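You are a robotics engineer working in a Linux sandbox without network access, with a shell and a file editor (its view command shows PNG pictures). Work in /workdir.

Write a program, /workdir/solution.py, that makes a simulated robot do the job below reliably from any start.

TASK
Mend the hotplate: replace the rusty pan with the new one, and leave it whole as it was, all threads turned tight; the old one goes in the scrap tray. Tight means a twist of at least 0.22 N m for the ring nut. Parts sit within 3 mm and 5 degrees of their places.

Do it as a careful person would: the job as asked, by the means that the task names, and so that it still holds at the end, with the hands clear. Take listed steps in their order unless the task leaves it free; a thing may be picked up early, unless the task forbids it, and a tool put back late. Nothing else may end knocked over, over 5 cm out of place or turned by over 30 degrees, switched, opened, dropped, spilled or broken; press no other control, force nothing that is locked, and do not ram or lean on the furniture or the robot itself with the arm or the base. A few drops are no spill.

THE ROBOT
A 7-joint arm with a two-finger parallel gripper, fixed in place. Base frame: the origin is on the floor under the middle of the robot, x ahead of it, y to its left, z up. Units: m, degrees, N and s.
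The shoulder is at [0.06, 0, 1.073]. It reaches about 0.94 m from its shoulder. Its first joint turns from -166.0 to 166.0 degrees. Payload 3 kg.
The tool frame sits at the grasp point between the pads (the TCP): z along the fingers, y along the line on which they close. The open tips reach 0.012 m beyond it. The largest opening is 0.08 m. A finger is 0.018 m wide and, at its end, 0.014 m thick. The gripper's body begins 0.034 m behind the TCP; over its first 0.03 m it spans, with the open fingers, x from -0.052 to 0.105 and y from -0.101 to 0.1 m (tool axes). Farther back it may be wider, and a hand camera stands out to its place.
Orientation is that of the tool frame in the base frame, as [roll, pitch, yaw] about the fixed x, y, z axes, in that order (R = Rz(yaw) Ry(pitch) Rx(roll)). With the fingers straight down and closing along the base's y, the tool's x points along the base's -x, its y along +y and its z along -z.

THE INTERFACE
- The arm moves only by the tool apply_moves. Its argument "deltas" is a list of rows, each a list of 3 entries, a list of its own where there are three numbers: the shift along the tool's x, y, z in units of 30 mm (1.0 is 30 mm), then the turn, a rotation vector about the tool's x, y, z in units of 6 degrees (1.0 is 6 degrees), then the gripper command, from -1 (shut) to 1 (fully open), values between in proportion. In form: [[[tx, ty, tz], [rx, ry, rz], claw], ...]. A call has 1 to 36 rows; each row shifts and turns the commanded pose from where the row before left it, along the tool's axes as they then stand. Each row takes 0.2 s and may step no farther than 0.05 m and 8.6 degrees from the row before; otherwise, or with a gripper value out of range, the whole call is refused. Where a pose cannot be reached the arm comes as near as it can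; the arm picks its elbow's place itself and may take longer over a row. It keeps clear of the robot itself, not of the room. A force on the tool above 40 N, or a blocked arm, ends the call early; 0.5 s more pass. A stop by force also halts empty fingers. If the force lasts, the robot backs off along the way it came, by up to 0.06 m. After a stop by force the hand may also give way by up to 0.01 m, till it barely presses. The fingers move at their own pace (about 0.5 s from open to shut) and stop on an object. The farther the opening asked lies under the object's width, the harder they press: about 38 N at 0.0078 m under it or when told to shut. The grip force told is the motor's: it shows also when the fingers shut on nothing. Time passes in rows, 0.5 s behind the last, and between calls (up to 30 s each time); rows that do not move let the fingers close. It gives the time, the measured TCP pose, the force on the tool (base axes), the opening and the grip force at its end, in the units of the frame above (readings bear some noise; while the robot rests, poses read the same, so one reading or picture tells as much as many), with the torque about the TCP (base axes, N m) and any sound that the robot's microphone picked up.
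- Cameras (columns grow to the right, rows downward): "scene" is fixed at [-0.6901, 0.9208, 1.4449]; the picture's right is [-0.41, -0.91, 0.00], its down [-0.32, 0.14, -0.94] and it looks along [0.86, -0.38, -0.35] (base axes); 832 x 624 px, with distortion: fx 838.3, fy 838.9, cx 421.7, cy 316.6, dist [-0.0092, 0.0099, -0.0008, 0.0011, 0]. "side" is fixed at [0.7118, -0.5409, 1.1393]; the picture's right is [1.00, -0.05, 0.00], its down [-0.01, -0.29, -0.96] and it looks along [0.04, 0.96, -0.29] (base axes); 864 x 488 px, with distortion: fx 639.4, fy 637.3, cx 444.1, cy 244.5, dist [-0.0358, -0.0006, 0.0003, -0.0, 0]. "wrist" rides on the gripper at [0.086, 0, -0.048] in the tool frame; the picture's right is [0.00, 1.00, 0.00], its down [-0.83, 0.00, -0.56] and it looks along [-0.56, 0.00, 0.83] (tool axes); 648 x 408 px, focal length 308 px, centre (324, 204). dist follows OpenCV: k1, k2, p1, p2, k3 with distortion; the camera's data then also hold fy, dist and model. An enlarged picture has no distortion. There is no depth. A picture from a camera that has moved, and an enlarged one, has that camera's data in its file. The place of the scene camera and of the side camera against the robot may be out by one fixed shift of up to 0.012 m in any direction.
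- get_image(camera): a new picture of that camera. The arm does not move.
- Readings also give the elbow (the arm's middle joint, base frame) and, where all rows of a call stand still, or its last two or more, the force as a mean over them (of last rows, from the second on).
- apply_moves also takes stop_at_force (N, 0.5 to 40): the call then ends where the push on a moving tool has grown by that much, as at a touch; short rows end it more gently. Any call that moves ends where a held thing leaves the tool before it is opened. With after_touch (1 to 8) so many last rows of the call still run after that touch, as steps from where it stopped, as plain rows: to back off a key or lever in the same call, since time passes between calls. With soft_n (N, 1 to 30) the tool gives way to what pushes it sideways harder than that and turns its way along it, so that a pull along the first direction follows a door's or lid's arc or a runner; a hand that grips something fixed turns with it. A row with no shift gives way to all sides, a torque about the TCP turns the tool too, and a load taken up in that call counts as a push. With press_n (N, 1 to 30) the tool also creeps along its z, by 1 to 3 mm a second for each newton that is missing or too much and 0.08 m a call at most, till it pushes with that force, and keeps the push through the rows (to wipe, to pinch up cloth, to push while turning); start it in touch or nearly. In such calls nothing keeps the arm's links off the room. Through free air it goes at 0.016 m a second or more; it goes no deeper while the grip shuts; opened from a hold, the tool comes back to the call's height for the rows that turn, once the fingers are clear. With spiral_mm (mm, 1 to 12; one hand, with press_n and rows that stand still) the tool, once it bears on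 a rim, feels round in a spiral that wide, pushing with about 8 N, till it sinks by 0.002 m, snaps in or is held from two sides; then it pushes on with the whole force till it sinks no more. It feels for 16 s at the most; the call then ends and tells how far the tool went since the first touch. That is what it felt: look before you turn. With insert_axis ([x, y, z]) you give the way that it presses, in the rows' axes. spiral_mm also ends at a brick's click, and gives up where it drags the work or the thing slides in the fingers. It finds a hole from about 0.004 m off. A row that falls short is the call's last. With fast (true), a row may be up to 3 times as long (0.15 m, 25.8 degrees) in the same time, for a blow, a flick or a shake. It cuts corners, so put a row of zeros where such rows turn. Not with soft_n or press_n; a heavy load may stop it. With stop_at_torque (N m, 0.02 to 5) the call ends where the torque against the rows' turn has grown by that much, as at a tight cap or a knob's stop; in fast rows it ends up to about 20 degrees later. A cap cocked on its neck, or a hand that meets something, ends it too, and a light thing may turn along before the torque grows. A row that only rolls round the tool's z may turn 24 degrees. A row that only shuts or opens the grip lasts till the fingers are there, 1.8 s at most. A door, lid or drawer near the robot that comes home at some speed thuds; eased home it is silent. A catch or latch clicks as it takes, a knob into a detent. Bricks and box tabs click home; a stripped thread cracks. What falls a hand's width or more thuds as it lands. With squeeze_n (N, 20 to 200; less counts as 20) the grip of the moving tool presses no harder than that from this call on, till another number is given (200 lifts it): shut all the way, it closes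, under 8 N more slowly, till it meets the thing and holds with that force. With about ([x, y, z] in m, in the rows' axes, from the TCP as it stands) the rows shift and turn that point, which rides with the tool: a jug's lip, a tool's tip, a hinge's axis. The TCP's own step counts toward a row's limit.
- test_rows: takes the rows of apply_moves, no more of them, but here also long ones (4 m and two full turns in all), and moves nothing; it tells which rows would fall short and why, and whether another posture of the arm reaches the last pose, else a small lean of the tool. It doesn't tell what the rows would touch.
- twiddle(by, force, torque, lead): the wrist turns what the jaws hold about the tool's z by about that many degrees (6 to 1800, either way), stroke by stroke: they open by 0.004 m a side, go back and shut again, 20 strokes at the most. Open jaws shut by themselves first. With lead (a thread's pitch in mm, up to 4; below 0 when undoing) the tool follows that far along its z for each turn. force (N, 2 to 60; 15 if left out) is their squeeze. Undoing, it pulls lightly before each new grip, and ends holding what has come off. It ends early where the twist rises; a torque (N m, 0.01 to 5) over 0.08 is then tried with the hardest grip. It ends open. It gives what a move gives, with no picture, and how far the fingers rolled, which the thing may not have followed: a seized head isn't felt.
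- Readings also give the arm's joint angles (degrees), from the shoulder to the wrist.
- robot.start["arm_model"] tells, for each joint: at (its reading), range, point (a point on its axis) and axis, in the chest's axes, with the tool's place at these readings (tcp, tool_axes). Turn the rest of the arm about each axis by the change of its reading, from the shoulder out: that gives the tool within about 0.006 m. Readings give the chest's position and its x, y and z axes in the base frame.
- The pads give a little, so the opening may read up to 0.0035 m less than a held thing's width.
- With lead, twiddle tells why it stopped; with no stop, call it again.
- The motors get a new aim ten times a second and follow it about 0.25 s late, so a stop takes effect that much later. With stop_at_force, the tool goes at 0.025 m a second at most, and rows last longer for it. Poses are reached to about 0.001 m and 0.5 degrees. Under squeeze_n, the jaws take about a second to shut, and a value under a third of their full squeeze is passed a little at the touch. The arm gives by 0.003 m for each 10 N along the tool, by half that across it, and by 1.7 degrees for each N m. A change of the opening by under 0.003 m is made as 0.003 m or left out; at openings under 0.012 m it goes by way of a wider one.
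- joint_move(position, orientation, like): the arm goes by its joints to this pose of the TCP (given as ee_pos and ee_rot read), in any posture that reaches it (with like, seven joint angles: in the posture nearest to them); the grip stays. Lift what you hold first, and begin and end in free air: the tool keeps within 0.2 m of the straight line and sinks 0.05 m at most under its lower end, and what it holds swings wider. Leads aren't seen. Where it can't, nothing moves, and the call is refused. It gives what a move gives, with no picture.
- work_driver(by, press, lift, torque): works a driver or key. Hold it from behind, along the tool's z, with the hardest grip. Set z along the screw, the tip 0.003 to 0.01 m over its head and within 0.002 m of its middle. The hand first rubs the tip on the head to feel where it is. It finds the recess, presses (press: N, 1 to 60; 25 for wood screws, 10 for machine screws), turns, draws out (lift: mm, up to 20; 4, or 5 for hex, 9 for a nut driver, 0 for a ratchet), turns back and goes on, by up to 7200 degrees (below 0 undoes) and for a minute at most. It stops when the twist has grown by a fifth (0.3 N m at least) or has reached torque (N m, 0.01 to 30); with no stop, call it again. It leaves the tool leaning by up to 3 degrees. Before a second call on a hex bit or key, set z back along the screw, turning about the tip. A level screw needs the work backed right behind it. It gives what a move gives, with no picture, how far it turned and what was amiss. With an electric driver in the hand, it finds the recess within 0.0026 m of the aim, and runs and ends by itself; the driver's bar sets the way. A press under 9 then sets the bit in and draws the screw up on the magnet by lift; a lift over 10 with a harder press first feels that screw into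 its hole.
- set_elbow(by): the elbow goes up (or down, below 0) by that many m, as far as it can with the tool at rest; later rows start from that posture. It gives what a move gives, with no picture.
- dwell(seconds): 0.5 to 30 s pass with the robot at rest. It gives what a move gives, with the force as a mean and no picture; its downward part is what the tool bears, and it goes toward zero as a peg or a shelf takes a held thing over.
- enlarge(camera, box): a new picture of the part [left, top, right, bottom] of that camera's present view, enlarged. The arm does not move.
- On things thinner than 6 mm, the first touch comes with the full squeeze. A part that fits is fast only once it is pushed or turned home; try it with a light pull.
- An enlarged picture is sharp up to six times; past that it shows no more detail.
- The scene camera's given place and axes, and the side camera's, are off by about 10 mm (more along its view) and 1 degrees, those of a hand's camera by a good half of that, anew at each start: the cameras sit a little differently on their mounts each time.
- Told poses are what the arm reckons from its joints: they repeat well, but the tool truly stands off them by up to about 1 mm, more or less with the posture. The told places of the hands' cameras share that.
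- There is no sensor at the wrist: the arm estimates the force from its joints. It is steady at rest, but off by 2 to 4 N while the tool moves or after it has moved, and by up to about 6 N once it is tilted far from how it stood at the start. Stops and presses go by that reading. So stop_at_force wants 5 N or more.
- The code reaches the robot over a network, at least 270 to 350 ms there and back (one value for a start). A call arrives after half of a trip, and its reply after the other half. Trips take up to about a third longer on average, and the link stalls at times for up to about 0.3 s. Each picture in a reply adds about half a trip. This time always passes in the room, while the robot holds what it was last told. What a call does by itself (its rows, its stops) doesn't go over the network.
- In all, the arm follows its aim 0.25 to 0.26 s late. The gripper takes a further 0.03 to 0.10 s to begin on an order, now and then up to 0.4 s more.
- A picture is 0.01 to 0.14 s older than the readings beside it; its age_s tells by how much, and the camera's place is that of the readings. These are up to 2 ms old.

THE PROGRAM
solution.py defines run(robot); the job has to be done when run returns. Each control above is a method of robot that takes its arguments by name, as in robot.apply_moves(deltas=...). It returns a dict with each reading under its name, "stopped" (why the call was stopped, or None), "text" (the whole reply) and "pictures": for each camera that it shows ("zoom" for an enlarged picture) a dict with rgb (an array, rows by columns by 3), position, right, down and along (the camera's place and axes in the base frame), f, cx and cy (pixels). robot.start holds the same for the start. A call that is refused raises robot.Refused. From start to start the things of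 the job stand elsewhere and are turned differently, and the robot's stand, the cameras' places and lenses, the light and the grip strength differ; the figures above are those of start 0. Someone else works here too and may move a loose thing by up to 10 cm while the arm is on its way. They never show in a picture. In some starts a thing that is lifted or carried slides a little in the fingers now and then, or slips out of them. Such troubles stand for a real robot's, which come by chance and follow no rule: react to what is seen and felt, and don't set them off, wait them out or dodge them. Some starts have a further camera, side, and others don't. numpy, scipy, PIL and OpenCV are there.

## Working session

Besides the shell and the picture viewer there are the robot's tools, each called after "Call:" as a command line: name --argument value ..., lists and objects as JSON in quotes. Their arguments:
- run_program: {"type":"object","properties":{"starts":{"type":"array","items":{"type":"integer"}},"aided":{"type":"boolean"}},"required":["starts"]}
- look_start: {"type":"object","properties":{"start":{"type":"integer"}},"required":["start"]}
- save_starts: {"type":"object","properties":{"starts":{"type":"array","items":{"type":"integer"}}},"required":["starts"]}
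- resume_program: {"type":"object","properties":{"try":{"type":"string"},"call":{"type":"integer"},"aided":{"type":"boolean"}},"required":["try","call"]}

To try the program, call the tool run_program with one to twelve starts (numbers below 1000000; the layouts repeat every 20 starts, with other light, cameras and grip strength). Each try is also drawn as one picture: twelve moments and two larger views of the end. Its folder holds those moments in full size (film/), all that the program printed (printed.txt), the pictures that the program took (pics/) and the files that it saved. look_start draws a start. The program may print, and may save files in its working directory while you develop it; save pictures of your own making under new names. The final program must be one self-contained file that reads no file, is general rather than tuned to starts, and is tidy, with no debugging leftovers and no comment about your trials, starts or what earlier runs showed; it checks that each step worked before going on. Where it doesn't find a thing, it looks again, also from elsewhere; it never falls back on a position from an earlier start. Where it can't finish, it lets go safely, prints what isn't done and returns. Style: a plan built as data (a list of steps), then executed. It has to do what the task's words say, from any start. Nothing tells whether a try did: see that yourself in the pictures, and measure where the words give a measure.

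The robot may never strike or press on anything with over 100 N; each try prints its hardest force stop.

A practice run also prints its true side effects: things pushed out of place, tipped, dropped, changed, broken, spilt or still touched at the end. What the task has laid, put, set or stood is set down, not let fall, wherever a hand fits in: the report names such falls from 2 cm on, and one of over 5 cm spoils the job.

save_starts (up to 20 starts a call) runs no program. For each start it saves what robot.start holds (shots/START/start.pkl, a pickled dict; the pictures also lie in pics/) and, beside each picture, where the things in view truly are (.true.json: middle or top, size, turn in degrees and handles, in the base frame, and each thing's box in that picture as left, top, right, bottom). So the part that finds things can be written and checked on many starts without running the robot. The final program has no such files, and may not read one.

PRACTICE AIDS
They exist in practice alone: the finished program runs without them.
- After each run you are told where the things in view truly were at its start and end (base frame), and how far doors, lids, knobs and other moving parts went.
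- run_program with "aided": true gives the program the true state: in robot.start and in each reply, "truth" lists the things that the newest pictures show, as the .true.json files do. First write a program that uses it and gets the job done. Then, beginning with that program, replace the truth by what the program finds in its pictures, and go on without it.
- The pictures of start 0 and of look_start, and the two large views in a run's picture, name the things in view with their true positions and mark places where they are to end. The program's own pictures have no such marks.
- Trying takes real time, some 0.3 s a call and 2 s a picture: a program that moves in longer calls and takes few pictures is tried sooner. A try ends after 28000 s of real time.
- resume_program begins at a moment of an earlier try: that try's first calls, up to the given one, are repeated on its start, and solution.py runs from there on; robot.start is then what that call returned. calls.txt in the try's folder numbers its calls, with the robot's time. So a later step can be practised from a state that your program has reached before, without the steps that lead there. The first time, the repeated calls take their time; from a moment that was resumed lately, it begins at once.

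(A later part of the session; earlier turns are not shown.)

```bash
cd /workdir && cat src/e_bench.py src/g_job.py
```

```text
# ------------------------------------------------------------------------------------------ room to work in

HAND_POINTS = MM * np.concatenate([
    lattice((-32, 0, 32), around(101, 14.4), (35, 64)),
    *(lattice([x], (-25, 0, 25), [z]) for x, z in ((52, 44), (52, 70), (-55, 60), (-73, 50), (-90, 44), (-105, 58))),
    [radius * heading(yaw) + z * UP for radius, z in ((55, 100), (55, 150), (75, 200)) for yaw in range(0, 360, 45)]])
AMPLE, LEAST, ASTRIDE, FULL_MERIT = 22 * MM, 3 * MM, 15 * MM, 26 * MM
PAN_GIVES, ON_ITS_RIM, ON_ITS_HEAD, FAR_OVER = (0, 12, 20, 28), (72, 78, 84, 87, 90, 93, 96), (156, 168, 180), 120
THREAD_PITCH, THREAD_HEIGHT = 1.5 * MM, 4.5 * MM


def finger_points(opening):
    return MM * np.array([(x, side * (opening / MM / 2 + y), z) for x in (-9, 0, 9) for side in SIDES
                          for y, z in ((0, -10), (7, -10), (14, -8), (16, 8), (22, 20), (28, 34))])


def swept(poses, points):
    """The points of a frame at each of its poses."""
    poses = np.array(poses)
    return points @ poses[:, :3, :3].transpose(0, 2, 1) + poses[:, None, :3, 3]


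def standing(feet):
    """The pose of a thing on these feet, which lie evenly round it from its x axis on."""
    pose = frame(feet.mean(axis=0))
    ahead, aside = unit(feet[[0, len(feet) // 4]] - place_of(pose))
    normal = unit(np.cross(ahead, aside))
    pose[:3, :3] = np.column_stack([ahead, np.cross(normal, ahead), normal])
    return pose


class Place:
    """Where a part is to be put.

    It rides with its mate, if it has one, and the part may first touch it at the height entry. The part may come down
    aslant by one of the gives, and then settles. Of the turns that look alike, a degree from this one costs worth.
    A firm place does not shift when the part is felt into it.
    """

    def __init__(self, part, pose, mate=None, entry=0.0, gives=(0,), worth=0.0, firm=False):
        self.part, self.mate, self.entry, self.gives, self.firm = part, mate, entry, gives, firm
        self.offset = inv(mate.pose) @ pose if mate else pose
        self.turns = [(yaw, -worth * abs(yaw)) for yaw in range(-180, 180, part.period or 15)]

    def pose(self, yaw=0.0):
        return (self.mate.pose @ self.offset if self.mate else self.offset) @ upright(yaw=yaw)

    def release(self, hold, give):
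        """The hand's pose in the place's frame as it lets go, and by how much the part touches sooner.

        A wide part swings flat in the fingers as it is lowered. A small one is let go where it touches.
        """
        hand = inv(given(hold, give))
        droop = max(self.part.lowest(np.eye(4)) - self.part.lowest(hand @ hold), 0)
        return (hand, droop) if self.part.wide else (raised(hand, droop), 0.0)


class Bench:
    """The things of the job, and the choice of grips and free spots among them.

    bumps are poses that the hand could not get to.
    """

    def __init__(self, arm):
        self.arm = arm
        self.table = Thing("table", (0, 0, 30))
        self.board = Thing("board", (720, 330, 12), 0, BOARD_SHAPE, WOOD, period=180)
        self.backdrop = Thing("whatever stands behind the board", (2000, 400, 300))
        self.tray = Thing("scrap tray", (160, 150, 24), 10, TRAY_SHAPE, BLUE, period=180, wall=4)
        self.body = Thing("hotplate", (210, 200, 63), 6, BODY_SHAPE, CREAM, period=180)
        sockets = {Thing("socket", (21, 21, 71), 10.5): frame(88 * MM * heading(yaw + 45)) for yaw in QUARTERS}
        self.fixtures = {Thing("knob", (50, 80, 55)): frame((55 * MM, -100 * MM, 0)),
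                         Thing("stud", (22, 22, 93), 11): frame(), **sockets}
        self.grate = Part("pot grate", 186, 68, GRATE_SHAPE, DARK_ON_WOOD, seat=63, entry=8,
                          grips=arm_grips(), width=8, opening=30, period=90)
        self.cap = Part("burner cap", 56, 16, CAP_SHAPE, DARK, seat=95, entry=7,
                        grips=round_grips(11, 7) + overturned_grips(16), width=54.5, opening=70, waist=10.7)
        self.crown = Part("flame crown", 54, 20, CROWN_SHAPE, DULL_STEEL, seat=82, entry=11,
                          grips=round_grips(12, 3) + overturned_grips(20), width=52, opening=67, waist=12.5)
        self.nut = Part("ring nut", 38, 16, NUT_SHAPE, BRASS, seat=66, entry=27,
                        grips=round_grips(8, 6.5), width=36.3, opening=48, reversible=True)
        self.old_pan, self.new_pan = self.pans = [
            Part(name, 126, 18, PAN_SHAPE, colour, seat=63, entry=30,
                 grips=wall_grips(), width=3, opening=12, wall=3.6, flare=0.72)
            for name, colour in (("rusty pan", RUST), ("new pan", STEEL))]
        self.stack = [self.new_pan, self.nut, self.crown, self.cap, self.grate]
        self.parts = [self.grate, self.cap, self.crown, self.nut, *self.pans]
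        self.things = [self.board, self.tray, self.body, *self.parts]
        self.bumps = []

    # ---- where things are and belong

    def seat(self, part):
        return self.body.pose @ upright(part.seat * UP, 45)

    def seated(self, part, lift=0.0):
        """Whether the part lies in its seat on the hotplate, or up to lift over it."""
        if part.pose is None:
            return False
        off = inv(self.seat(part)) @ part.pose
        return (norm(off[:2, 3]) < 3 * MM and -2.5 * MM < off[2, 3] < lift + 2.5 * MM and tilt_of(off) < 4
                and (not part.period or abs(wrapped(yaw_of(off), part.period)) < 4))

    def on_stud(self, part):
        return apart(part.middle, self.body.middle) < 6 * MM and part.top < self.body.top + 28 * MM

    def riders(self, thing):
        """The parts that lie on the hotplate, or in the tray."""
        if thing in self.parts or thing.pose is None:
            return []
        return [part for part in self.parts if part.pose is not None and thing.outside(part.middle) < 0]

    def lies_on(self, part, thing):
        """Whether the part lies on or over the thing, if only a little; of two parts on one level, the wider does."""
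        if thing is part or thing.pose is None or thing.outside(part.middle) > part.half[0] - 4 * MM:
            return False
        upper, lower = (one.middle[2] - one.height / 2 + one.half[0] / 50 for one in (part, thing))
        return thing not in self.parts or upper > lower

    def parked(self, part):
        """Whether the part lies clear of the hotplate and the tray, and on no other part."""
        return part.pose is not None and not any(self.lies_on(part, thing) for thing in self.things[1:])

    def scrapped(self, part):
        return part in self.riders(self.tray) and part.top < self.tray.top + 4 * MM

    def seat_place(self, part):
        lift = THREAD_HEIGHT * (part is self.nut)
        seat = raised(self.seat(part), lift)
        if part is self.cap:
            seat[:2, 3] = self.crown.pose[:2, 3]
        return Place(part, seat, self.body, part.entry - lift, PAN_GIVES if part in self.pans else (0,),
                     worth=0.1 * MM * (part in (self.grate, self.cap, self.crown)), firm=part is not self.cap)

    def scrap_place(self, part):
        tray = self.tray
        return Place(part, raised(tray.pose, tray.wall), tray, tray.height - tray.wall, PAN_GIVES)

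    def levels(self, thing, point, slack):
        """The heights at which the thing may be resting, within slack of this point."""
        heights, is_part = [], thing in self.parts
        if is_part and apart(point, self.body.middle) < slack + 10 * MM:
            heights += [self.seat(thing)[2, 3] + lift for lift in {0, THREAD_HEIGHT * (thing is self.nut)}]
        for under in (*self.pans, self.tray, self.body, self.board, self.table)[0 if is_part else -2:]:
            if under is not thing and under.pose is not None and under.outside(point) < slack:
                heights.append(under.floor)
                if under.outside(point) < -slack:
                    break
        return heights

    def crowded_out(self, thing, pose):
        """Whether the thing cannot be at this pose, since something solid of its size or more is there."""
        points = transform(pose, thing.height * np.outer((0.25, 0.5, 0.75), UP))
        return any(np.sum(other.clearance(points, 1) < -MM) > 1 for other in self.obstacles(thing)
                   if other is not self.grate and other.half[0] > 0.8 * thing.half[0])

    # ---- room for the hand

    def obstacles(self, without=None):
        for fixture, offset in self.fixtures.items():
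            fixture.pose = self.body.pose @ offset
        everything = (self.table, *self.things, *self.fixtures)
        return [thing for thing in everything if thing is not without and thing.pose is not None]

    def passing_heights(self, hands, points):
        """For each of these poses, the least height for the hand at which these points of it pass over everything."""
        points = swept([at_height(hand, 0) for hand in hands], points)
        rises = [np.where(thing.outside(points) < 15 * MM, thing.top - points[..., 2], -np.inf)
                 for thing in self.obstacles()]
        return 12 * MM + np.max(rises, axis=(0, 2))

    def merits(self, part, hands):
        """How good each pose is for the open hand: roomy, well in reach, and with the camera toward the robot."""
        merits = np.full(len(hands), -np.inf)
        reached = [number for number, hand in enumerate(hands) if self.arm.reaches(hand)]
        if reached:
            hands = [hands[number] for number in reached]
            body, fingers = swept(hands, HAND_POINTS), swept(hands, finger_points(part.opening))
            room = np.min([np.minimum(thing.clearance(body, 2).min(axis=1), thing.clearance(fingers, 10).min(axis=1))
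                           for thing in (*self.obstacles(part), self.backdrop)], axis=0)
            ease = [0.1 * min(self.arm.slack(hand), 0.04) - 0.02 * MM * abs(self.arm.roll(hand)) for hand in hands]
            roominess = np.minimum(room, AMPLE) + 10 * np.minimum(room - LEAST, 0)
            merits[reached] = np.where(room > -LEAST, roominess + ease, -np.inf)
        return merits

    def best_landing(self, hold, place):
        """The merit, the hand's pose and the droop of the best way to put a part in this hold in its place."""
        releases = {give: place.release(hold, give) for give in place.gives if give < tilt_of(hold) + 12}
        choices = [(bonus - LEAN_WORTH * min(give, FAR_OVER), place.pose(yaw) @ hand, droop)
                   for yaw, bonus in place.turns for give, (hand, droop) in releases.items()]
        bonuses, hands, droops = zip(*choices)
        merits = self.merits(place.part, hands) + bonuses
        return merits.max(), hands[np.argmax(merits)], droops[np.argmax(merits)]

    def best_grip(self, part, pose, place=None):
        """The best grip of the part at this pose that can also put it in the place; None if there is none."""
        hands = [pose @ grip for grip, _ in part.grips]
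        merits = self.merits(part, hands) + [bonus for _, bonus in part.grips]
        for number, bump in itertools.product(np.flatnonzero(np.isfinite(merits)), self.bumps):
            merits[number] -= AMPLE * near(hands[number], bump, 3 * MM, 20)
        best, best_merit = None, -np.inf
        for number in np.argsort(-merits)[:80]:
            if merits[number] + FULL_MERIT <= best_merit:
                break
            grip = part.grips[number][0]
            merit = merits[number] + (self.best_landing(self.hold_of(part, grip), place)[0] if place else FULL_MERIT)
            if merit > best_merit:
                best, best_merit = grip, merit
        return best

    def hindrance(self, part):
        """The loose part, if any, that has to go before this one can be taken: it lies on it, or leaves no room."""
        cramped = self.best_grip(part, part.pose) is None
        loose = [other for other in self.parts if other is not part and not self.seated(other, THREAD_HEIGHT)]
        close = [other for other in loose if other.pose is not None and (
            self.lies_on(other, part) or cramped and part.outside(other.middle) < other.half[0] + 2 * AMPLE)]
        return max((other for other in close if self.best_grip(other, other.pose) is not None),
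                   key=lambda other: other.top, default=None)

    def nearest_grip(self, part, hand):
        """Of the grips of the part as it lies, the one most like this pose of the hand."""
        return max((grip for grip, _ in part.grips), key=lambda grip: np.trace((inv(hand) @ part.pose @ grip)[:3, :3])
                   - 10 * norm(place_of(hand) - place_of(part.pose @ grip)))

    def hold_of(self, part, grip):
        """The part's pose in the hand once it is lifted; a pan swings till its wall lies flat between the pads."""
        return given(inv(grip), tilt_of(grip) - WALL_SLANT) if part in self.pans else inv(grip)

    def reserved(self, part):
        """Points that the hand will take up when it changes the pans."""
        poses = [pose for pose in (self.scrap_place(self.old_pan).pose(), self.new_pan.pose) if pose is not None]
        grips = [self.best_grip(pan, pose) if pan is not part else None for pan, pose in zip(self.pans, poses)]
        hands = [pose @ grip for pose, grip in zip(poses, grips) if grip is not None]
        return [point for hand in hands for point in transform(hand, HAND_POINTS)]

    def feet(self, part, spots, yaw):
        """Where the part's feet, or points of its rim, come down when it stands over each of the spots."""
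        feet = spots[..., None, :] + [part.half[0] * heading(yaw + turn) for turn in range(0, 360, part.period or 45)]
        feet[..., 2] = np.where(self.board.outside(feet) < 0, self.board.top, self.table.top)
        return feet

    def footing(self, part, feet):
        """How far the feet keep from the edges, and a cost: the grate may stand astride the board's edge at need."""
        share = np.mean(feet[..., 2] > self.table.top, axis=-1)
        cost = np.select([share % 1 == 0, (share == 0.5) & (part is self.grate)], [0, ASTRIDE], np.inf)
        return np.minimum(abs(self.board.outside(feet)), -self.table.outside(feet)).min(axis=-1) - 4 * MM, cost

    def free_place(self, part):
        """A spot for the part, with room round it and away from the table's edge.

        A small part may come down there aslant and topple upright. One that is upside down is stood on its
        rim, or else put down as it is, where the hand has room to lean over it.
        """
        table, board = self.table, self.board
        spots = transform(table.pose, lattice(around(table.half[0], 5 * MM), around(table.half[1], 5 * MM), [0]))
        spots = spots[apart(spots, self.arm.shoulder) < 0.85]
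        spots[:, 2] = np.where(board.outside(spots) < 0, board.top, table.top)
        rooms = [thing.outside(spots) - part.half[0]
                 for thing in (*self.obstacles(part), self.backdrop) if thing not in (table, board)]
        rooms += [np.maximum(apart(spots, point) - part.half[0], 2 * (point[2] - spots[:, 2] - part.height))
                  for point in self.reserved(part)]
        costs = (0.01 * apart(spots, self.body.middle) + 0.05 * np.maximum(apart(spots, self.arm.shoulder) - 0.7, 0)
                 + 0.15 * np.maximum(table.outside(spots) + part.half[0] + 60 * MM, 0))
        choices = []
        for yaw in yaw_of(table.pose) + 45 + (around(45, 15) if part.period else np.zeros(1)):
            footing, cost = self.footing(part, self.feet(part, spots, yaw))
            room, cost = np.minimum(np.min([*rooms, footing], axis=0), AMPLE), cost + costs
            choices += [(room[number] - cost[number], cost[number], number, yaw)
                        for number in np.flatnonzero(room > LEAST)]
        grips = [grip for grip, bonus in part.grips if bonus >= 0]
        if part.pose is not None and tilt_of(part.pose) > FAR_OVER:
            grips = [upright(20 * MM * UP, yaw) @ frame(turn=(0, TURNING_LEAN, 0)) for yaw in range(0, 360, 15)]
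        best, best_merit = None, -np.inf
        for merit, cost, number, yaw in sorted(choices, reverse=True)[:3000]:
            if merit <= best_merit:
                break
            pose = standing(self.feet(part, spots[number], yaw))
            merit = min(merit, self.merits(part, [pose @ grip for grip in grips]).max() - cost)
            if merit > best_merit:
                best, best_merit = pose, merit
        if best is None:
            raise Trouble(f"there is no free spot for the {part.name}")
        gives = [*range(0, 25 if part is self.grate else 61, 12), *(ON_ITS_RIM + ON_ITS_HEAD) * bool(part.waist)]
        return Place(part, best, gives=gives)


# ------------------------------------------------------------------------------------------ the job

STANDOFF, HOVER, LIFT, EMPTY = 60 * MM, 35 * MM, 36 * MM, 1.2 * MM
TWISTS_NM = (0.35, 0.35, 0.3, 0.26)


class Job(Lookout):
    """The skills that the plan's steps call on, and the checks that say whether a step is done."""

    def __init__(self, robot):
        super().__init__(robot)
        self.tightened = False

    # ---- taking

    def close_in(self, part, place=None):
        """Looks at the part from right over it, brings the open fingers round it, and gives the grip."""
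        arm = self.arm
        arm.open_to(part.opening)
        for _ in range(4):
            grip = self.bench.best_grip(part, part.pose, place)
            if grip is None:
                raise Trouble(f"the hand has no room to take the {part.name}")
            expected = part.pose @ grip
            self.follow(self.look(expected @ frame(STANDOFF * UP)), part)
            self.mind_neighbours()
            grip = self.bench.nearest_grip(part, expected)
            if near(part.pose @ grip, expected, 5 * MM, 5):
                break
        goal = part.pose @ grip
        if all(arm.move(arm.drawn_in(goal @ frame(short * UP), -MM), guard=BUMP_N) for short in (22 * MM, 0)):
            return grip
        if near(arm.hand, goal, 4 * MM, 5):
            arm.move(arm.hand @ frame(MM * UP))
            return grip
        self.bench.bumps.append(goal)
        self.draw_back()
        self.lose(part, part.pose)
        raise Trouble(f"the fingers met something on their way to the {part.name}")

    def take(self, part, place):
        arm, bench = self.arm, self.bench
        grip = self.close_in(part, place)
        if part is bench.nut and bench.on_stud(part):
            self.unscrew()
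        else:
            arm.open_to(0)
        self.held, self.hold, part.pose = part, bench.hold_of(part, grip), None
        if not (self.gripping() and arm.move(arm.drawn_in(raised(arm.hand, LIFT), -MM), guard=20) and self.gripping()):
            self.give_up()
            raise Trouble(f"the {part.name} did not come up with the fingers")

    def unscrew(self):
        """Undoes the nut by half turns, with a light pull after each, and ends holding it."""
        arm, self.tightened = self.arm, False
        axis, yaw = place_of(arm.aim), arm.bearing(arm.aim)
        for stroke in range(12):
            begin, end = (upright(axis + min((stroke + done) * THREAD_PITCH / 2, THREAD_HEIGHT + MM) * UP, yaw + roll)
                          for done, roll in ((0, ROLL_MIDDLE - 90), (1, ROLL_MIDDLE + 90)))
            arm.move(begin, free=False)
            arm.open_to(0)
            arm.move(raised(end, MM), free=False)
            if arm.move(raised(end, 13 * MM), stride=MM, guard=7, free=False):
                return
            arm.move(end, free=False)
            arm.open_to(self.bench.nut.opening)
        self.draw_back()
        raise Trouble("the ring nut does not come off")

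    def gripping(self):
        """Whether the fingers hold the part by its full width."""
        return self.arm.gap > 0.8 * self.held.width - EMPTY

    def give_up(self):
        """Gives up the load, which is then to be looked for. What still hangs in the fingers is set down first."""
        arm, part, self.held = self.arm, self.held, None
        self.lose(part, arm.hand @ self.hold)
        if arm.gap > EMPTY:
            arm.move(at_height(arm.hand, self.bench.table.top), guard=TOUCH_N)
            arm.open_to(part.opening)
        self.draw_back()

    # ---- putting

    def line_up(self, place):
        """Holds the part over the place and looks at both; gives the hand's pose at the landing, and the droop."""
        part, landing = self.held, None
        for _ in range(4):
            aimed, (merit, landing, droop) = landing, self.bench.best_landing(self.hold, place)
            if not np.isfinite(merit):
                raise Trouble(f"the hand has no room to put the {part.name} down")
            if aimed is not None and near(aimed, landing, 3 * MM, 3):
                break
            self.travel(raised(landing, place.entry + droop + HOVER))
            self.sight_held()
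            if place.mate and self.eye.shown(self.view, place.mate) > IN_SIGHT:
                self.follow(self.view, place.mate)
            self.mind_neighbours()
        return landing, droop

    def put(self, place):
        """Lowers the held part till it touches, lets go if it has come all the way down, and looks how it lies."""
        arm, part = self.arm, self.held
        landing, droop = self.line_up(place)
        mouth = raised(landing, place.entry + droop)
        low_enough = landing[2, 3] + (2.5 if place.mate else 6) * MM + droop / 3
        if all(arm.move(arm.drawn_in(raised(mouth, over), -MM), guard=BUMP_N) for over in (HOVER / 2, 4 * MM)):
            arm.move(raised(landing, -4 * MM), 3 * MM, TOUCH_N + 4 * (droop > 2 * MM))
            if place.firm and self.gripping() and arm.hand[2, 3] > low_enough:
                arm.feel_in()
        if not self.gripping():
            raise Trouble(f"the {part.name} slipped out")
        if arm.hand[2, 3] > low_enough:
            arm.go(arm.drawn_in(raised(mouth, HOVER)), 10 * MM)
            raise Trouble(f"the {part.name} does not go down into its place")
        part.pose = part.turned_like(place.pose(), landing @ self.hold)
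        self.let_go(part)

    def let_go(self, part):
        self.held = None
        self.arm.open_to(part.opening)
        self.draw_back()
        self.follow(self.look(), part)

    def draw_back(self):
        """Draws the open fingers back along their length."""
        arm = self.arm
        arm.move(arm.drawn_in(arm.hand @ frame(20 * MM * UP), -MM), guard=BUMP_N)
        arm.go(arm.drawn_in(arm.hand @ frame((STANDOFF - 20 * MM) * UP)))

    def carry(self, part, place):
        """Brings the part to the place. Where that cannot be done in one go, it or what hinders it is set aside."""
        bench = self.bench
        if self.held and self.held is not part:
            self.put(bench.free_place(self.held))
        if not self.held:
            first = bench.hindrance(part) or part
            if first is not part or bench.best_grip(part, part.pose, place) is None:
                place = bench.free_place(first)
            self.take(first, place)
        elif not np.isfinite(bench.best_landing(self.hold, place)[0]):
            place = bench.free_place(part)
        self.put(place)

    # ---- skills

    def set_aside(self, part):
        self.carry(part, self.bench.free_place(part))

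    def scrap(self, part):
        self.carry(part, self.bench.scrap_place(part))

    def fit(self, part):
        self.carry(part, self.bench.seat_place(part))

    def twist(self, by, torque):
        """Turns the nut on by so many degrees, and tells if the twist rose to the torque before that."""
        return "torque" in (self.arm.twiddle(by=by, lead=THREAD_PITCH / MM, torque=torque, force=30)["stopped"] or "")

    def tighten(self, part):
        """Runs the nut down its thread, and proves it with the hardest short twist that the fingers can give."""
        self.close_in(part)
        for _ in range(2):
            if self.twist(720, TWISTS_NM[0]):
                break
        self.tightened = any(self.twist(45, torque) for torque in TWISTS_NM)
        self.let_go(part)

    # ---- checks

    def fitted(self, part):
        return self.bench.seated(part, THREAD_HEIGHT * (part is self.bench.nut))

    def tight(self, part):
        return self.tightened and self.bench.seated(part)

    def out_of_the_way(self, part):
        """Whether the part is set aside, or all that belongs under it is as it should be."""
        bench = self.bench
        return bench.parked(part) or all(self.tight(under) if under is bench.nut else self.fitted(under)
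                                         for under in bench.stack[:bench.stack.index(part)])

    def take_stock(self):
        """Brings up to date what is known of the bench and of the hand's load."""
        self.arm.rest()
        if self.held and not self.gripping():
            self.give_up()
        if self.bench.table.pose is None:
            self.survey()
        if self.lost or not self.held:
            self.glance()

    def leave(self):
        """Sets down whatever is still held, on a free spot or else right where it is, and lifts the hand clear."""
        arm = self.arm
        for _ in range(3):
            with contextlib.suppress(Trouble, self.robot.Refused):
                if self.held and self.gripping():
                    self.set_aside(self.held)
        with contextlib.suppress(Trouble, self.robot.Refused):
            if self.held:
                self.give_up()
        arm.move(arm.drawn_in(raised(arm.hand, 0.1), 20 * MM), guard=BUMP_N)


# ------------------------------------------------------------------------------------------ the plan

Step = collections.namedtuple("Step", "words part skill done")
MOST_TRIES, MOST_ALIKE_TROUBLES = 12, 8


def make_plan(job):
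    bench = job.bench
    return [
        Step("take off the pot grate", bench.grate, job.set_aside, job.out_of_the_way),
        Step("take off the burner cap", bench.cap, job.set_aside, job.out_of_the_way),
        Step("take off the flame crown", bench.crown, job.set_aside, job.out_of_the_way),
        Step("undo the ring nut", bench.nut, job.set_aside, job.out_of_the_way),
        Step("put the rusty pan in the scrap tray", bench.old_pan, job.scrap, bench.scrapped),
        Step("fit the new pan", bench.new_pan, job.fit, job.fitted),
        Step("put the ring nut on its thread", bench.nut, job.fit, job.fitted),
        Step("tighten the ring nut", bench.nut, job.tighten, job.tight),
        Step("fit the flame crown", bench.crown, job.fit, job.fitted),
        Step("fit the burner cap", bench.cap, job.fit, job.fitted),
        Step("fit the pot grate", bench.grate, job.fit, job.fitted),
    ]


def run(robot):
    """Looks over the bench and works on the first step that is not done, till all are."""
    job = Job(robot)
    plan = make_plan(job)
    left, tries, troubles = plan, collections.Counter(), collections.Counter()
    while left and tries[left[0]] < MOST_TRIES and max(troubles.values(), default=0) < MOST_ALIKE_TROUBLES:
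        try:
            job.take_stock()
            left = list(itertools.dropwhile(lambda step: step.done(step.part), plan))
            if left:
                tries[left[0]] += 1
                left[0].skill(left[0].part)
        except (Trouble, robot.Refused) as trouble:
            troubles[str(trouble)] += 1
            print(f"Trouble: {trouble}.")
    job.leave()
    print("Not done: " + "; ".join(step.words for step in left) + "." if left else "The hotplate is mended.")
```

Call:
resume_program --try "074_start1006" --call 268 --aided true

```text
start 1006: the program ran to its end; ended at 1108 s after 208 calls; force stops 0; side effects: none; picture: runs/075_start1006/film.png
truly, at the start (base frame, m): hotplate middle [0.591, 0.336, 0.793], turned -42.0 degrees; new pan middle [0.828, 0.26, 0.756], turned -82.0 degrees; flame crown middle [0.592, 0.337, 0.839], turned -42.0 degrees; burner cap middle [0.592, 0.337, 0.85], turned -42.0 degrees; pot grate middle [0.592, 0.337, 0.844], turned -42.0 degrees; ring nut middle [0.592, 0.337, 0.821], turned -42.0 degrees; rusty pan middle [0.592, 0.337, 0.819], turned -42.0 degrees; scrap tray top [0.462, 0.503, 0.751], turned -46.0 degrees
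truly, at the end (base frame, m): hotplate middle [0.588, 0.336, 0.793], turned -44.0 degrees; new pan middle [0.589, 0.337, 0.819], turned 9.0 degrees; flame crown middle [0.589, 0.336, 0.839], turned -38.0 degrees; burner cap middle [0.59, 0.336, 0.85], turned -44.0 degrees; pot grate middle [0.589, 0.337, 0.844], turned -44.0 degrees; ring nut middle [0.589, 0.336, 0.821], turned -20.0 degrees; rusty pan middle [0.463, 0.505, 0.76], turned 10.0 degrees; scrap tray top [0.461, 0.504, 0.751], turned -46.0 degrees
Trouble: the new pan did not come up with the fingers.
Trouble: the burner cap did not come up with the fingers.
The hotplate is mended.
```

```bash
cd /workdir && cat src/f_look.py src/d_arm.py
```

```text
# ------------------------------------------------------------------------------------------ looking

NOMINAL_MOUNT = FLIP @ frame((0.086, 0, -0.0475), (0, 0, 90)) @ frame(turn=(-34.25, 0, 0))
MOUNT_SPREAD = (6, 6, 6, 1, 1, 1)
LIKELY, GONE, FOUND, SURE, SLANT_DOUBT, IN_SIGHT = 0.1, 0.44, 0.55, 0.8, 0.12, 0.4
FAR, NEAR = 0.55, 0.2
CLIMB, SAG = 12 * MM, 0.15
CALIBRATION_VIEWS = [(0, (0, 0, 0)), (-80, (0, 0, 0)), (0, (0, -20, 0)), (80, (20, 0, 0)), (160, (0, 0, 0))]
SEARCH_VIEWS = [(0, FAR, 0), (0, 0.35, 100), (0, 0.35, -80), (0, 0.35, 170), (0.3, FAR, 0), (-0.3, FAR, 0)]


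def attitudes(thing, tilts):
    """The ways in which a thing may be lying at these tilts, coarsely."""
    yaws = range(0, thing.period, 10) if thing.period else [0]
    return [frame(turn=tilt * heading(way)) @ upright(yaw=yaw)
            for tilt in tilts for way in range(0, 360, {0: 360, 180: 360, 15: 45}.get(tilt, 30)) for yaw in yaws]


def likelier(flat, slanted):
    """Of two scores with their poses; a free slant fits anything a little better, so its score counts for less."""
    return flat if flat[0] > slanted[0] - SLANT_DOUBT else (slanted[0] - SLANT_DOUBT, slanted[1])


class Lookout:
    """Takes the camera about and keeps the bench's poses up to date. A held part has no pose, but a hold."""

    def __init__(self, robot):
        self.robot = robot
        self.arm = Arm(robot)
        self.bench = Bench(self.arm)
        self.eye = Eye(NOMINAL_MOUNT, self.bench.things)
        self.held = self.hold = self.view = None
        self.gains, self.lost = np.ones(3), {}

    # ---- getting about

    def safe_heights(self, hands):
        """How high the hand has to be at each of these poses; a load may sag, and a lost thing may be anywhere."""
        points = np.concatenate([HAND_POINTS, finger_points(self.arm.gap)])
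        if self.held:
            load = transform(self.hold, self.held.shape.points[::3])
            points = np.concatenate([points, load - SAG * np.outer(norm(load, axis=1), UP)])
        heights = self.bench.passing_heights(hands, points)
        return np.maximum(heights, self.bench.body.top + 0.12) if self.lost else heights

    def travel(self, goal):
        """Goes to a pose in free air, over the things on the way. A load is kept low, so that it could not fall far."""
        arm, goal = self.arm, self.arm.drawn_in(goal)
        stride = 0.02 if self.held else 0.03
        if apart(place_of(goal), place_of(arm.hand)) > 5 * MM or norm(turn_of(inv(goal) @ arm.hand)) > 5:
            way, ends = arm.path(arm.hand, goal, 10 * MM, eased=True), (arm.hand[2, 3], goal[2, 3])
            heights = np.maximum(self.safe_heights(way), min(ends))
            if self.held:
                heights[[0, -1]] = np.maximum(heights[[0, -1]], ends)
                rows = np.arange(len(way))
                heights = np.max(heights - CLIMB * abs(rows - rows[:, None]), axis=1)
                way = [arm.drawn_in(at_height(pose, height)) for pose, height in zip(way, heights)]
                arm.go(way[0], stride)
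                arm.pass_through(way)
                arm.check_arrival(way[-1], 30 * MM)
            else:
                for pose in (arm.hand, goal):
                    if pose[2, 3] < heights.max() - 2 * MM:
                        arm.go(arm.drawn_in(at_height(pose, heights.max())), stride)
        arm.go(goal, stride)

    def vantage(self, target, distance, roll=0.0, lean=(0, 0, 0)):
        """The hand's pose that brings the target into mid picture; with no roll, the camera is toward the robot."""
        hand = upright(target, bearing(target - self.arm.shoulder) + roll) @ frame(turn=lean)
        return self.arm.drawn_in(hand @ frame(-transform(self.eye.mount, distance * UP)), 10 * MM)

    def look(self, hand=None):
        """A view from where the hand is, or from a pose that is first raised clear of the things under it."""
        if hand is not None:
            self.travel(at_height(hand, max(hand[2, 3], *self.safe_heights([hand]))))
        self.arm.raise_elbow()
        self.arm.rest()
        picture = self.robot.get_image(camera="wrist")["pictures"]["wrist"]
        self.view = View(picture, self.arm.hand, self.arm.gap, [(self.held, self.hold)] * bool(self.held), self.gains)
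        return self.view

    def overview(self, target, distance=FAR, turn=0.0):
        """A view of the target from the hotplate's front, or from that far round it."""
        roll = yaw_of(self.bench.body.pose) + 90 - bearing(target - self.arm.shoulder) + turn
        return self.look(self.vantage(target, distance, np.clip(wrapped(roll - ROLL_MIDDLE) + ROLL_MIDDLE, -95, 185)))

    # ---- the first look round

    def survey(self):
        """Finds the hotplate, learns from it how the camera sits on the hand, and charts the bench round it."""
        arm, bench = self.arm, self.bench
        arm.open_to(FULL_OPENING)
        ahead = arm.bearing(arm.hand)
        for turn in (0, 35, -35, 70, -70):
            place = arm.shoulder + 0.42 * heading(ahead + turn) + 0.18 * UP
            arm.go(upright(place, ahead + turn) @ frame(turn=(0, 10, 0)))
            if self.home_in() and self.calibrate():
                break
        else:
            raise Trouble("the hotplate is nowhere to be seen")
        self.chart_board()
        self.lost = dict.fromkeys((bench.tray, bench.new_pan), bench.body.pose)

    def home_in(self):
        """Looks for the hotplate from afar, and tells if two views from different sides agree on where it is."""
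        last = None
        for roll in (45, -15, 45, -15):
            if not self.find_hotplate(self.look()):
                break
            middle = self.bench.grate.middle
            if last is not None and norm(middle - last) < 30 * MM:
                return True
            self.arm.go(self.vantage(middle, FAR, roll))
            last = middle
        return False

    def stack_up(self, grate_pose):
        """Takes the hotplate to be standing whole under its grate."""
        bench = self.bench
        bench.body.pose = grate_pose @ inv(upright(bench.grate.seat * UP, 45))
        for part in bench.parts:
            part.pose = None if part is bench.new_pan else bench.seat(part)

    def find_hotplate(self, view):
        """Looks all over a view, at any height, for the grate's ring with a rusty pan under it."""
        bench, eye, camera = self.bench, self.eye, self.eye.camera(view)
        for thing in bench.things:
            thing.pose = None
        pixels = lattice(*(np.arange(18, size, 36) for size in view.size))
        rays = np.column_stack([(pixels - view.centre) / view.focal, np.ones(len(pixels))]) @ camera[:3, :3].T
        poses = [upright(place_of(camera) - ray * drop / ray[2])
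                 for drop in 0.3 * 1.05 ** np.arange(16) for ray in rays if ray[2] < -0.5]
        poses = [pose for pose in poses if apart(place_of(pose), self.arm.shoulder) < 1]
        rings = [pose for _, pose in eye.search([view], bench.grate, poses, nearby(36, 4))[:150]
                 if eye.search([view], bench.old_pan, [pose], nearby(6, 2))[0][0] > 2 * LIKELY]
        poses = [ring @ upright(yaw=yaw) for ring in rings[:12] for yaw in range(0, 90, 5)]
        grates = eye.search([view], bench.grate, poses, nearby(4, 2))
        if not grates or grates[0][0] < FOUND:
            return False
        self.stack_up(grates[0][1])
        return True

    def sight_grate(self, view):
        """The best score and pose for the grate in a close view, within a few centimetres of where it was."""
        eye, grate = self.eye, self.bench.grate
        poses = [raised(grate.pose, rise) @ upright(yaw=yaw) for rise in around(0.035, 0.005) for yaw in around(6, 2)]
        return eye.best_fit([view], grate, [eye.search([view], grate, poses, nearby(32, 2))[0][1]], (3, 3, 3, 0, 0, 2))

    def calibrate(self):
        """Goes round the hotplate, and fits it, the camera's mount and the gains to the views; tells if they agree."""
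        bench, eye, mount = self.bench, self.eye, self.eye.mount
        views = [self.look(self.vantage(bench.cap.middle, NEAR + 0.08))]
        score, pose = self.sight_grate(views[0])
        if score < FOUND:
            return False
        self.stack_up(pose)
        views += [self.look(self.vantage(bench.cap.middle, NEAR, roll, lean)) for roll, lean in CALIBRATION_VIEWS]
        self.fit_mount(views)
        if eye.score(views, bench.grate) < SURE:
            eye.mount = mount
            return False
        backs = transform(inv(eye.mount), finger_backs(self.arm.gap))
        white = np.median([view.image[view.cells(backs[view.shows(backs)])] for view in views], axis=(0, 1))
        self.gains = self.gains * FINGER_WHITE / white
        return True

    def fit_mount(self, views):
        """Shifts the mount till all the views put the grate in one place, then fits it together with the hotplate."""
        bench, eye, spread = self.bench, self.eye, (4, 4, 4, 0, 0, 2)
        seen = np.concatenate([place_of(self.sight_grate(view)[1]) for view in views])
        slopes = np.concatenate([np.hstack([np.eye(3), -view.hand[:3, :3]]) for view in views])
        place, shift = np.linalg.lstsq(slopes, seen, rcond=None)[0].reshape(2, 3)
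        eye.mount = frame(shift) @ eye.mount
        self.stack_up(upright(place, yaw_of(bench.grate.pose)))
        eye.fit(views, {bench.grate: spread}, (7, 5, 3, 3), MOUNT_SPREAD)
        self.stack_up(bench.grate.pose)
        front = max(QUARTERS, key=lambda yaw: sum(self.knob_shows(view, yaw) for view in views))
        self.stack_up(bench.grate.pose @ upright(yaw=front))
        things = (bench.body, bench.grate, bench.cap, bench.old_pan)
        eye.fit(views, dict.fromkeys(things, spread), (5, 4, 3, 2, 1.5, 1.5), MOUNT_SPREAD, by_fingers=True)

    def knob_shows(self, view, yaw):
        """How dark it is where the knob would be, were the hotplate turned by yaw."""
        spots = transform(self.bench.body.pose @ upright(yaw=yaw), MM * np.array([55, -120, 35]) + nearby(6, 3, 6))
        spots = transform(inv(self.eye.camera(view)), spots)
        seen = view.shows(spots) & ~Screen(self.eye.scene(view)).hides(spots)
        return np.mean(view.colour_map(DARK)[view.cells(spots)] * seen)

    def chart_board(self):
        """Finds the board that the hotplate stands on, and the table's edges round it."""
        bench, board = self.bench, self.bench.board
        views = [self.overview(transform(bench.body.pose, side * 0.2 * heading(0))) for side in SIDES]
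        pose = raised(bench.body.pose, -board.height)
        for scale in (1, 0.2):
            shifts = scale * lattice(around(0.15, 6 * MM), around(0.09, 6 * MM), [0]) @ pose[:3, :3].T
            poses = [pose @ upright(yaw=scale * yaw) for yaw in around(16, 1)]
            scores = np.mean([[self.paler_within(view, pose, shifts) for pose in poses] for view in views], axis=0)
            turn, shift = np.unravel_index(np.argmax(scores), scores.shape)
            pose = frame(shifts[shift]) @ poses[turn]
        if scores.max() < 2 * LIKELY:
            raise Trouble("the board's edges do not show")
        board.pose = pose
        front, skew = self.table_edge(views, board.pose @ upright(yaw=-90), board.half[::-1])
        square = board.pose @ upright(yaw=skew)
        left, right = (self.table_edge(views, square @ upright(yaw=yaw), board.half)[0] for yaw in (180, 0))
        bench.table.half = np.array([left + right, front + board.half[1]]) / 2
        bench.table.pose = square @ frame(((right - left) / 2, (board.half[1] - front) / 2, -bench.table.height))
        bench.backdrop.pose = board.pose @ frame((0, board.half[1] + bench.backdrop.half[1] + 25 * MM, 0))

    def paler_within(self, view, pose, shifts):
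        """How clearly the wood is paler inside the board's outline than outside, at the pose moved by each shift."""
        board, camera = self.bench.board, self.eye.camera(view)
        rim = board.shape.points[board.shape.crease][::5]
        outward = np.cross(board.shape.tangents[board.shape.crease][::5], UP)
        at, moved = inv(camera) @ pose, (shifts @ camera[:3, :3])[:, None]
        inner, outer = (view.cells(transform(at, rim + side * 5 * MM * outward) + moved) for side in SIDES)
        red, _, blue = np.log(view.image + 10).transpose(2, 0, 1)
        wood, pale = view.colour_map(WOOD), blue - red
        alike = wood[inner] * wood[outer] * (abs(red[inner] - red[outer]) < 0.35)
        return np.mean(alike * np.clip((pale[inner] - pale[outer]) / 0.2, -1, 1), axis=1)

    def table_edge(self, views, outward, half):
        """The distance and the skew of the table's edge along outward's x axis: there the wood ends, or the view."""
        distances, skews = half[0] + np.arange(16, 330, 2) * MM, around(6, 0.5)
        out, angle, along = lattice(distances, skews, np.linspace(-half[1], half[1], 40)).T
        points = np.column_stack([out - along * np.tan(np.radians(angle)), along, 0 * along])
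        step, shown = 0, 0
        for view in views:
            at = inv(self.eye.camera(view)) @ outward
            inner, outer = (transform(at, points + side * 5 * MM * heading(0)) for side in SIDES)
            bright, wood = np.log(view.image[..., 1] + 10), view.colour_map(WOOD)[view.cells(inner)]
            darker = np.clip((bright[view.cells(inner)] - bright[view.cells(outer)]) / 0.4, 0, 1)
            step += view.shows(outer) * wood * darker
            shown += view.shows(outer)
        step, shown = (values.reshape(len(distances), len(skews), -1).mean(axis=2) for values in (step, shown))
        step = step / np.maximum(shown, 0.3)
        ends = (step.max(axis=1) > 0.4) | (shown.max(axis=1) < 0.3)
        first = np.argmax(ends) if ends.any() else len(distances) - 1
        number, skew = np.unravel_index(np.argmax(step[first:first + 20]), (20, len(skews)))
        return distances[first + number], skews[skew]

    # ---- keeping track

    def lose(self, thing, pose):
        """Notes that the thing is to be looked for, and the pose in which it was last known."""
        self.lost[thing] = pose
        if isinstance(thing, Part):
            thing.pose = None

    @contextlib.contextmanager
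    def with_riders(self, thing):
        """Whatever lies on the thing keeps its place on it while the thing's pose is put right."""
        riders = {part: inv(thing.pose) @ part.pose for part in self.bench.riders(thing)}
        try:
            yield
        finally:
            for part, offset in riders.items():
                part.pose = thing.pose @ offset

    def lying_flat(self, views, thing, pose, sideways, turn):
        """The best score and pose for the thing lying flat, within so many mm and degrees of this pose.

        Near heights look much alike; what tells them apart on the stud is that a part sits centred there.
        """
        yaws = yaw_of(pose) + around(turn * bool(thing.period), 2)
        levels = self.bench.levels(thing, place_of(pose), sideways * MM)
        side = overturned(thing.height / 2) if pose[2, 2] < 0 else np.eye(4)
        poses = [upright((*pose[:2, 3], level), yaw) @ side for level in levels or [pose[2, 3]] for yaw in yaws]
        found = self.eye.search(views, thing, poses, nearby(sideways, 1.5))
        fits = [self.eye.best_fit(views, thing, [pose], (2, 2, 0.4, 0, 0, 2)) for _, pose in found[:3]]
        return max(fits, key=lambda fit: fit[0] + 0.08 * (apart(place_of(fit[1]), self.bench.body.middle) < 1.2 * MM))

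    def follow(self, view, thing):
        """Fits a thing that may have moved a little to the view; it is lost if it does not show there."""
        for carrier in (self.bench.body, self.bench.tray):
            if thing in self.bench.riders(carrier) and self.eye.shown(view, carrier) > IN_SIGHT:
                self.follow(view, carrier)
        score, pose = self.lying_flat([view], thing, thing.pose, 12, 6)
        if score < SURE and thing is not self.bench.body:
            score, pose = likelier((score, pose), self.eye.pinpoint([view], thing, [thing.pose], nearby(12, 1.5, 3)))
        if score < FOUND * self.eye.legible(view, thing, pose):
            self.lose(thing, thing.pose)
            raise Trouble(f"the {thing.name} is not where it should be")
        with self.with_riders(thing):
            thing.pose = self.eye.way_up([view], thing, pose)

    def misses(self, view, things):
        """Tells if one of the things does not show where it was. The largest, which may hide others, is then lost."""
        eye = self.eye
        scores = {thing: eye.search([view], thing, [thing.pose], nearby(6, 1.5))[0][0]
                  for thing in things if eye.shown(view, thing) > 0.6}
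        missing = [thing for thing, score in scores.items() if score < GONE * eye.legible(view, thing, thing.pose)]
        if missing:
            thing = max(missing, key=lambda thing: thing.half[0])
            self.lose(thing, thing.pose)
        return bool(missing)

    def mind_neighbours(self):
        """Makes sure that the loose things round the hand are where they were."""
        loose = [thing for thing in (self.bench.tray, *self.bench.parts) if self.bench.parked(thing)]
        if self.misses(self.view, [thing for thing in loose if apart(thing.middle, place_of(self.arm.hand)) < 0.2]):
            raise Trouble("something near the hand has been moved")

    def glance(self):
        """Finds what is lost, and looks over the bench for anything else that is not where it was."""
        unchecked = [thing for thing in self.bench.things[1:] if thing is not self.held]
        while True:
            for thing in list(self.lost):
                with self.with_riders(thing):
                    self.find(thing)
                unchecked.remove(thing)
            if not self.misses(self.overview(self.bench.body.middle), unchecked):
                return

    def resting(self, thing, turns, points, slack):
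        """Poses of the thing in each of these turns, with its middle over each of these points."""
        foot, middle = thing.lowest(np.eye(4)), thing.height / 2 * UP
        turns = [frame((*-transform(turn, middle)[:2], foot - thing.lowest(turn))) @ turn for turn in turns]
        return [frame((*point[:2], level)) @ turn
                for point in points for level in self.bench.levels(thing, point, slack) for turn in turns]

    def find(self, thing):
        """Searches the table for a lost thing from one side after another, and looks closely at what may be it."""
        bench, table, last, tried = self.bench, self.bench.table, thing.pose, []
        start = np.array([*self.lost[thing][:2, 3], bench.board.top])
        cells = lattice(around(table.half[0], 60 * MM), around(table.half[1] + 60 * MM, 60 * MM), [0])
        cells = transform(table.pose, cells)
        level = aslant = self.resting(thing, attitudes(thing, (0,)), cells, 30 * MM)
        if not thing.period:
            aslant = self.resting(thing, attitudes(thing, (30, 60, 90)), cells[apart(cells, start) < 0.14], 30 * MM)
        for aside, distance, turn in SEARCH_VIEWS:
            view = self.overview(start + aside * bench.board.pose[:3, 0], distance, turn)
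            shifts = nearby(30, 5 * distance) @ table.pose[:3, :3].T
            for poses in (level, aslant):
                for score, pose in self.eye.search([view], thing, poses, shifts):
                    middle = transform(pose, thing.height / 2 * UP)
                    untried = all(apart(middle, other) > 20 * MM for other in tried)
                    if score > LIKELY and untried and not bench.crowded_out(thing, pose):
                        tried.append(middle)
                        if self.examine(thing, pose):
                            thing.pose = thing.turned_like(thing.pose, self.lost.pop(thing))
                            return
                        thing.pose = last
                        break
        raise Trouble(f"the {thing.name} is nowhere to be seen")

    def examine(self, thing, pose):
        """Looks at a thing that may be near this pose from the two sides that show it best; tells if it is there."""
        thing.pose = pose
        middle, preview = thing.middle, copy.copy(self.view)
        hands, shown = [self.vantage(middle, 0.24 + thing.half[0], roll) for roll in range(-90, 181, 45)], []
        for preview.hand in hands:
            shown.append(self.eye.shown(preview, thing) - 0.001 * abs(self.arm.roll(preview.hand)))
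        pair = max(itertools.combinations(range(len(hands)), 2),
                   key=lambda two: shown[two[0]] + shown[two[1]] - (two[1] - two[0] < 2))
        views = [self.look(hands[number]) for number in pair]
        score, pose = self.lying_flat(views, thing, pose, 24, (thing.period or 0) / 2)
        poses = self.resting(thing, attitudes(thing, thing.tilts), [middle], 30 * MM)
        if score < SURE and poses:
            score, pose = likelier((score, pose), self.eye.pinpoint(views, thing, poses, nearby(24, 3, 6)))
        thing.pose = self.eye.way_up(views, thing, pose)
        return score > FOUND and not self.bench.crowded_out(thing, thing.pose)

    def sight_held(self):
        """Measures how the held part sits in the fingers, if it is to be seen there."""
        part, view = self.held, self.look()
        is_pan = part in self.bench.pans
        turns = lattice(around(4 * is_pan, 4), around(24, 4), [0])
        poses = [view.hand @ turned(self.hold, turn, place_of(WALL_PINCH)) for turn in turns]
        shifts = lattice(around(12 * MM, MM), around(MM, MM), around(12 * MM, MM)) @ view.hand[:3, :3].T
        poses = [view.hand @ self.hold, *self.eye.narrow([view], part, poses, shifts, (3, 1.5) * is_pan, 0.7)]
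        spread = (2, 2, 2, 3, 2, 3) if is_pan else (2, 0.5, 2, 1, 2, 1)
        score, pose = self.eye.best_fit([view], part, poses, spread, view.hand)
        if score > FOUND * self.eye.legible(view, part, pose):
            self.hold = view.carried[part] = inv(view.hand) @ pose


# ------------------------------------------------------------------------------------------ arm

FLIP = np.diag([-1.0, 1.0, -1.0, 1.0])
FULL_OPENING = 0.08
WRIST_HEIGHT, WRIST_OFFSET, ARM_LENGTH, ELBOW_PLAY = 0.207, 0.088, 0.7175, 0.08
ROLL_MIDDLE, ROLL_PLAY, MOST_LEAN, MOST_INWARD_LEAN = 45.0, 145.0, 58.0, 42.0
PLAIN_POSTURE = np.array([0, -15, 0, 105, 0, 90, 0])
TOUCH_N, BUMP_N = 6, 12


class Trouble(Exception):
    """A step went wrong; it may be tried again."""


class Arm:
    """Moves the hand along straight lines. hand is the measured pose, and aim the commanded one."""

    def __init__(self, robot):
        self.robot, self.model, self.chest = robot, robot.start["arm_model"], np.array(robot.start["chest position"])
        self.shoulder = self.chest + self.model["point"][1]
        self.note(robot.start)
        self.aim, self.claw, self.stopped = self.hand, 1.0, None

    def note(self, reading):
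        tool = frame(reading["ee_pos"])
        tool[:3, :3] = Rotation.from_euler("xyz", reading["ee_rot"], degrees=True).as_matrix()
        self.hand, self.gap = tool @ FLIP, reading["finger_gap"]
        self.joints, self.elbow = reading["joint angles"], reading["elbow"]
        return reading

    def bearing(self, pose):
        return bearing(place_of(pose) - self.shoulder)

    def roll(self, pose):
        """The hand's yaw against the arm's bearing, counted the way that the last joint can give it."""
        return wrapped(yaw_of(pose) - self.bearing(pose) - ROLL_MIDDLE) + ROLL_MIDDLE

    def slack(self, pose):
        """How much farther the arm could stretch with the hand at this pose."""
        wrist = transform(inv(pose), self.shoulder) - WRIST_HEIGHT * UP
        return ARM_LENGTH - np.hypot(norm(wrist[:2]) - WRIST_OFFSET, wrist[2])

    def reaches(self, pose):
        inward = np.degrees(np.arctan2(-pose[:3, 2] @ heading(self.bearing(pose)), pose[2, 2]))
        return (tilt_of(pose) < MOST_LEAN and inward < MOST_INWARD_LEAN
                and abs(self.roll(pose) - ROLL_MIDDLE) < ROLL_PLAY and self.slack(pose) > 0)

    def drawn_in(self, pose, slack=0.0):
        """The pose, drawn toward the shoulder as far as is needed to reach it."""
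        while self.slack(pose) < slack:
            pose = frame(-MM * heading(self.bearing(pose))) @ pose
        return pose

    def path(self, start, goal, stride, eased=False):
        """Poses along the straight way to the goal, turning the way round that the last joint allows."""
        turn = wrapped(yaw_of(goal) - yaw_of(start))
        if abs(turn) > 20:
            by_joints = self.joints[0] + self.joints[2] - self.joints[6]
            turn += 360 * round((self.bearing(goal) + self.roll(goal) - by_joints - turn) / 360)
        begin = np.array([*place_of(start), yaw_of(start), *lean_of(start)])
        change = np.array([*place_of(goal), yaw_of(start) + turn, *lean_of(goal)]) - begin
        shares = np.linspace(0, 1, int(max(norm(change[:3]) / stride, (abs(turn) + norm(change[4:])) / 5)) + 2)
        if eased:
            shares = (1 - np.cos(np.pi * shares)) / 2
        return [upright(at[:3], at[3]) @ frame(turn=at[4:]) for at in begin + shares[:, None] * change]

    def pass_through(self, way, guard=None):
        """Goes through these poses from the first on, or till a force of guard is met; tells if nothing stopped it."""
        steps = [inv(before @ FLIP) @ after @ FLIP for before, after in zip(way, way[1:])]
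        rows = [[list(place_of(step) / 0.03), list(turn_of(step) / 6), self.claw] for step in steps]
        limits = {"stop_at_force": guard} if guard else {}
        for first in range(0, len(rows), 36):
            self.stopped = self.note(self.robot.apply_moves(deltas=rows[first:first + 36], **limits))["stopped"]
            if self.stopped:
                break
        self.aim = self.hand if self.stopped else way[-1]
        return not self.stopped

    def move(self, goal, stride=0.03, guard=None, free=True):
        """Goes straight to the goal.

        A free hand starts from where it is measured to be, which makes up for its lag; a bound one from its aim.
        """
        return self.pass_through(self.path(self.hand if free else self.aim, goal, stride, guard is None), guard)

    def go(self, goal, stride=0.03):
        """A move through free air."""
        for _ in range(3):
            if not self.move(goal, stride) or norm(place_of(self.hand) - place_of(goal)) < 6 * MM:
                break
        self.check_arrival(goal, 6 * MM)

    def check_arrival(self, goal, distance):
        if self.stopped and "left the tool" in self.stopped:
            raise Trouble("the load slipped out on the way")
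        if self.stopped and "blocked" not in self.stopped:
            raise Trouble("the arm was stopped on its way")
        if not near(self.hand, goal, distance, 15):
            self.straighten()
            raise Trouble("the arm did not get where it was sent")

    def tool_at(self, joints):
        """The tool's pose at these joint angles."""
        model = self.model
        tool = frame(model["tcp"], Rotation.from_matrix(model["tool_axes"]).inv().as_rotvec(degrees=True))
        for change, axis, point in reversed(list(zip(np.subtract(joints, model["at"]), model["axis"], model["point"]))):
            tool = turned(tool, change * np.array(axis), point)
        return frame(self.chest) @ tool

    def straighten(self):
        """Frees joints that are at their ends: in small steps, raises the arm and brings it into a plain posture."""
        high = np.array(self.joints)
        high[[1, 3]] = PLAIN_POSTURE[[1, 3]]
        for posture in (high, PLAIN_POSTURE + self.bearing(self.hand) * np.eye(7)[0]):
            for joints in np.linspace(self.joints, posture, 7)[1:]:
                tool = self.tool_at(joints)
                place, angles = place_of(tool), Rotation.from_matrix(tool[:3, :3]).as_euler("xyz", degrees=True)
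                with contextlib.suppress(self.robot.Refused):
                    self.note(self.robot.joint_move(position=list(place), orientation=list(angles), like=list(joints)))
        self.aim = self.hand

    def raise_elbow(self):
        """The elbow wanders aside with the moves; it is brought back up before it can bar the way."""
        aside = heading(self.bearing(self.hand @ frame(WRIST_HEIGHT * UP)) + 90)
        if abs((self.elbow - self.shoulder) @ aside) > ELBOW_PLAY:
            self.note(self.robot.set_elbow(by=0.2))

    def feel_in(self):
        """Feels round under a light downward push, till the load sinks into the hole whose rim it is on."""
        down = -(self.hand @ FLIP)[2, :3]
        self.note(self.robot.apply_moves(deltas=[[[0, 0, 0], [0, 0, 0], self.claw]] * 2,
                                         press_n=TOUCH_N + 2, spiral_mm=3, insert_axis=list(down)))
        self.aim = self.hand

    def open_to(self, gap):
        self.claw = float(np.clip(2 * gap / FULL_OPENING - 1, -1, 1))
        self.note(self.robot.apply_moves(deltas=[[[0, 0, 0], [0, 0, 0], self.claw]]))

    def rest(self):
        self.note(self.robot.dwell(seconds=0.5))

    def twiddle(self, **how):
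        reading = self.note(self.robot.twiddle(**how))
        self.aim = self.hand
        return reading
```

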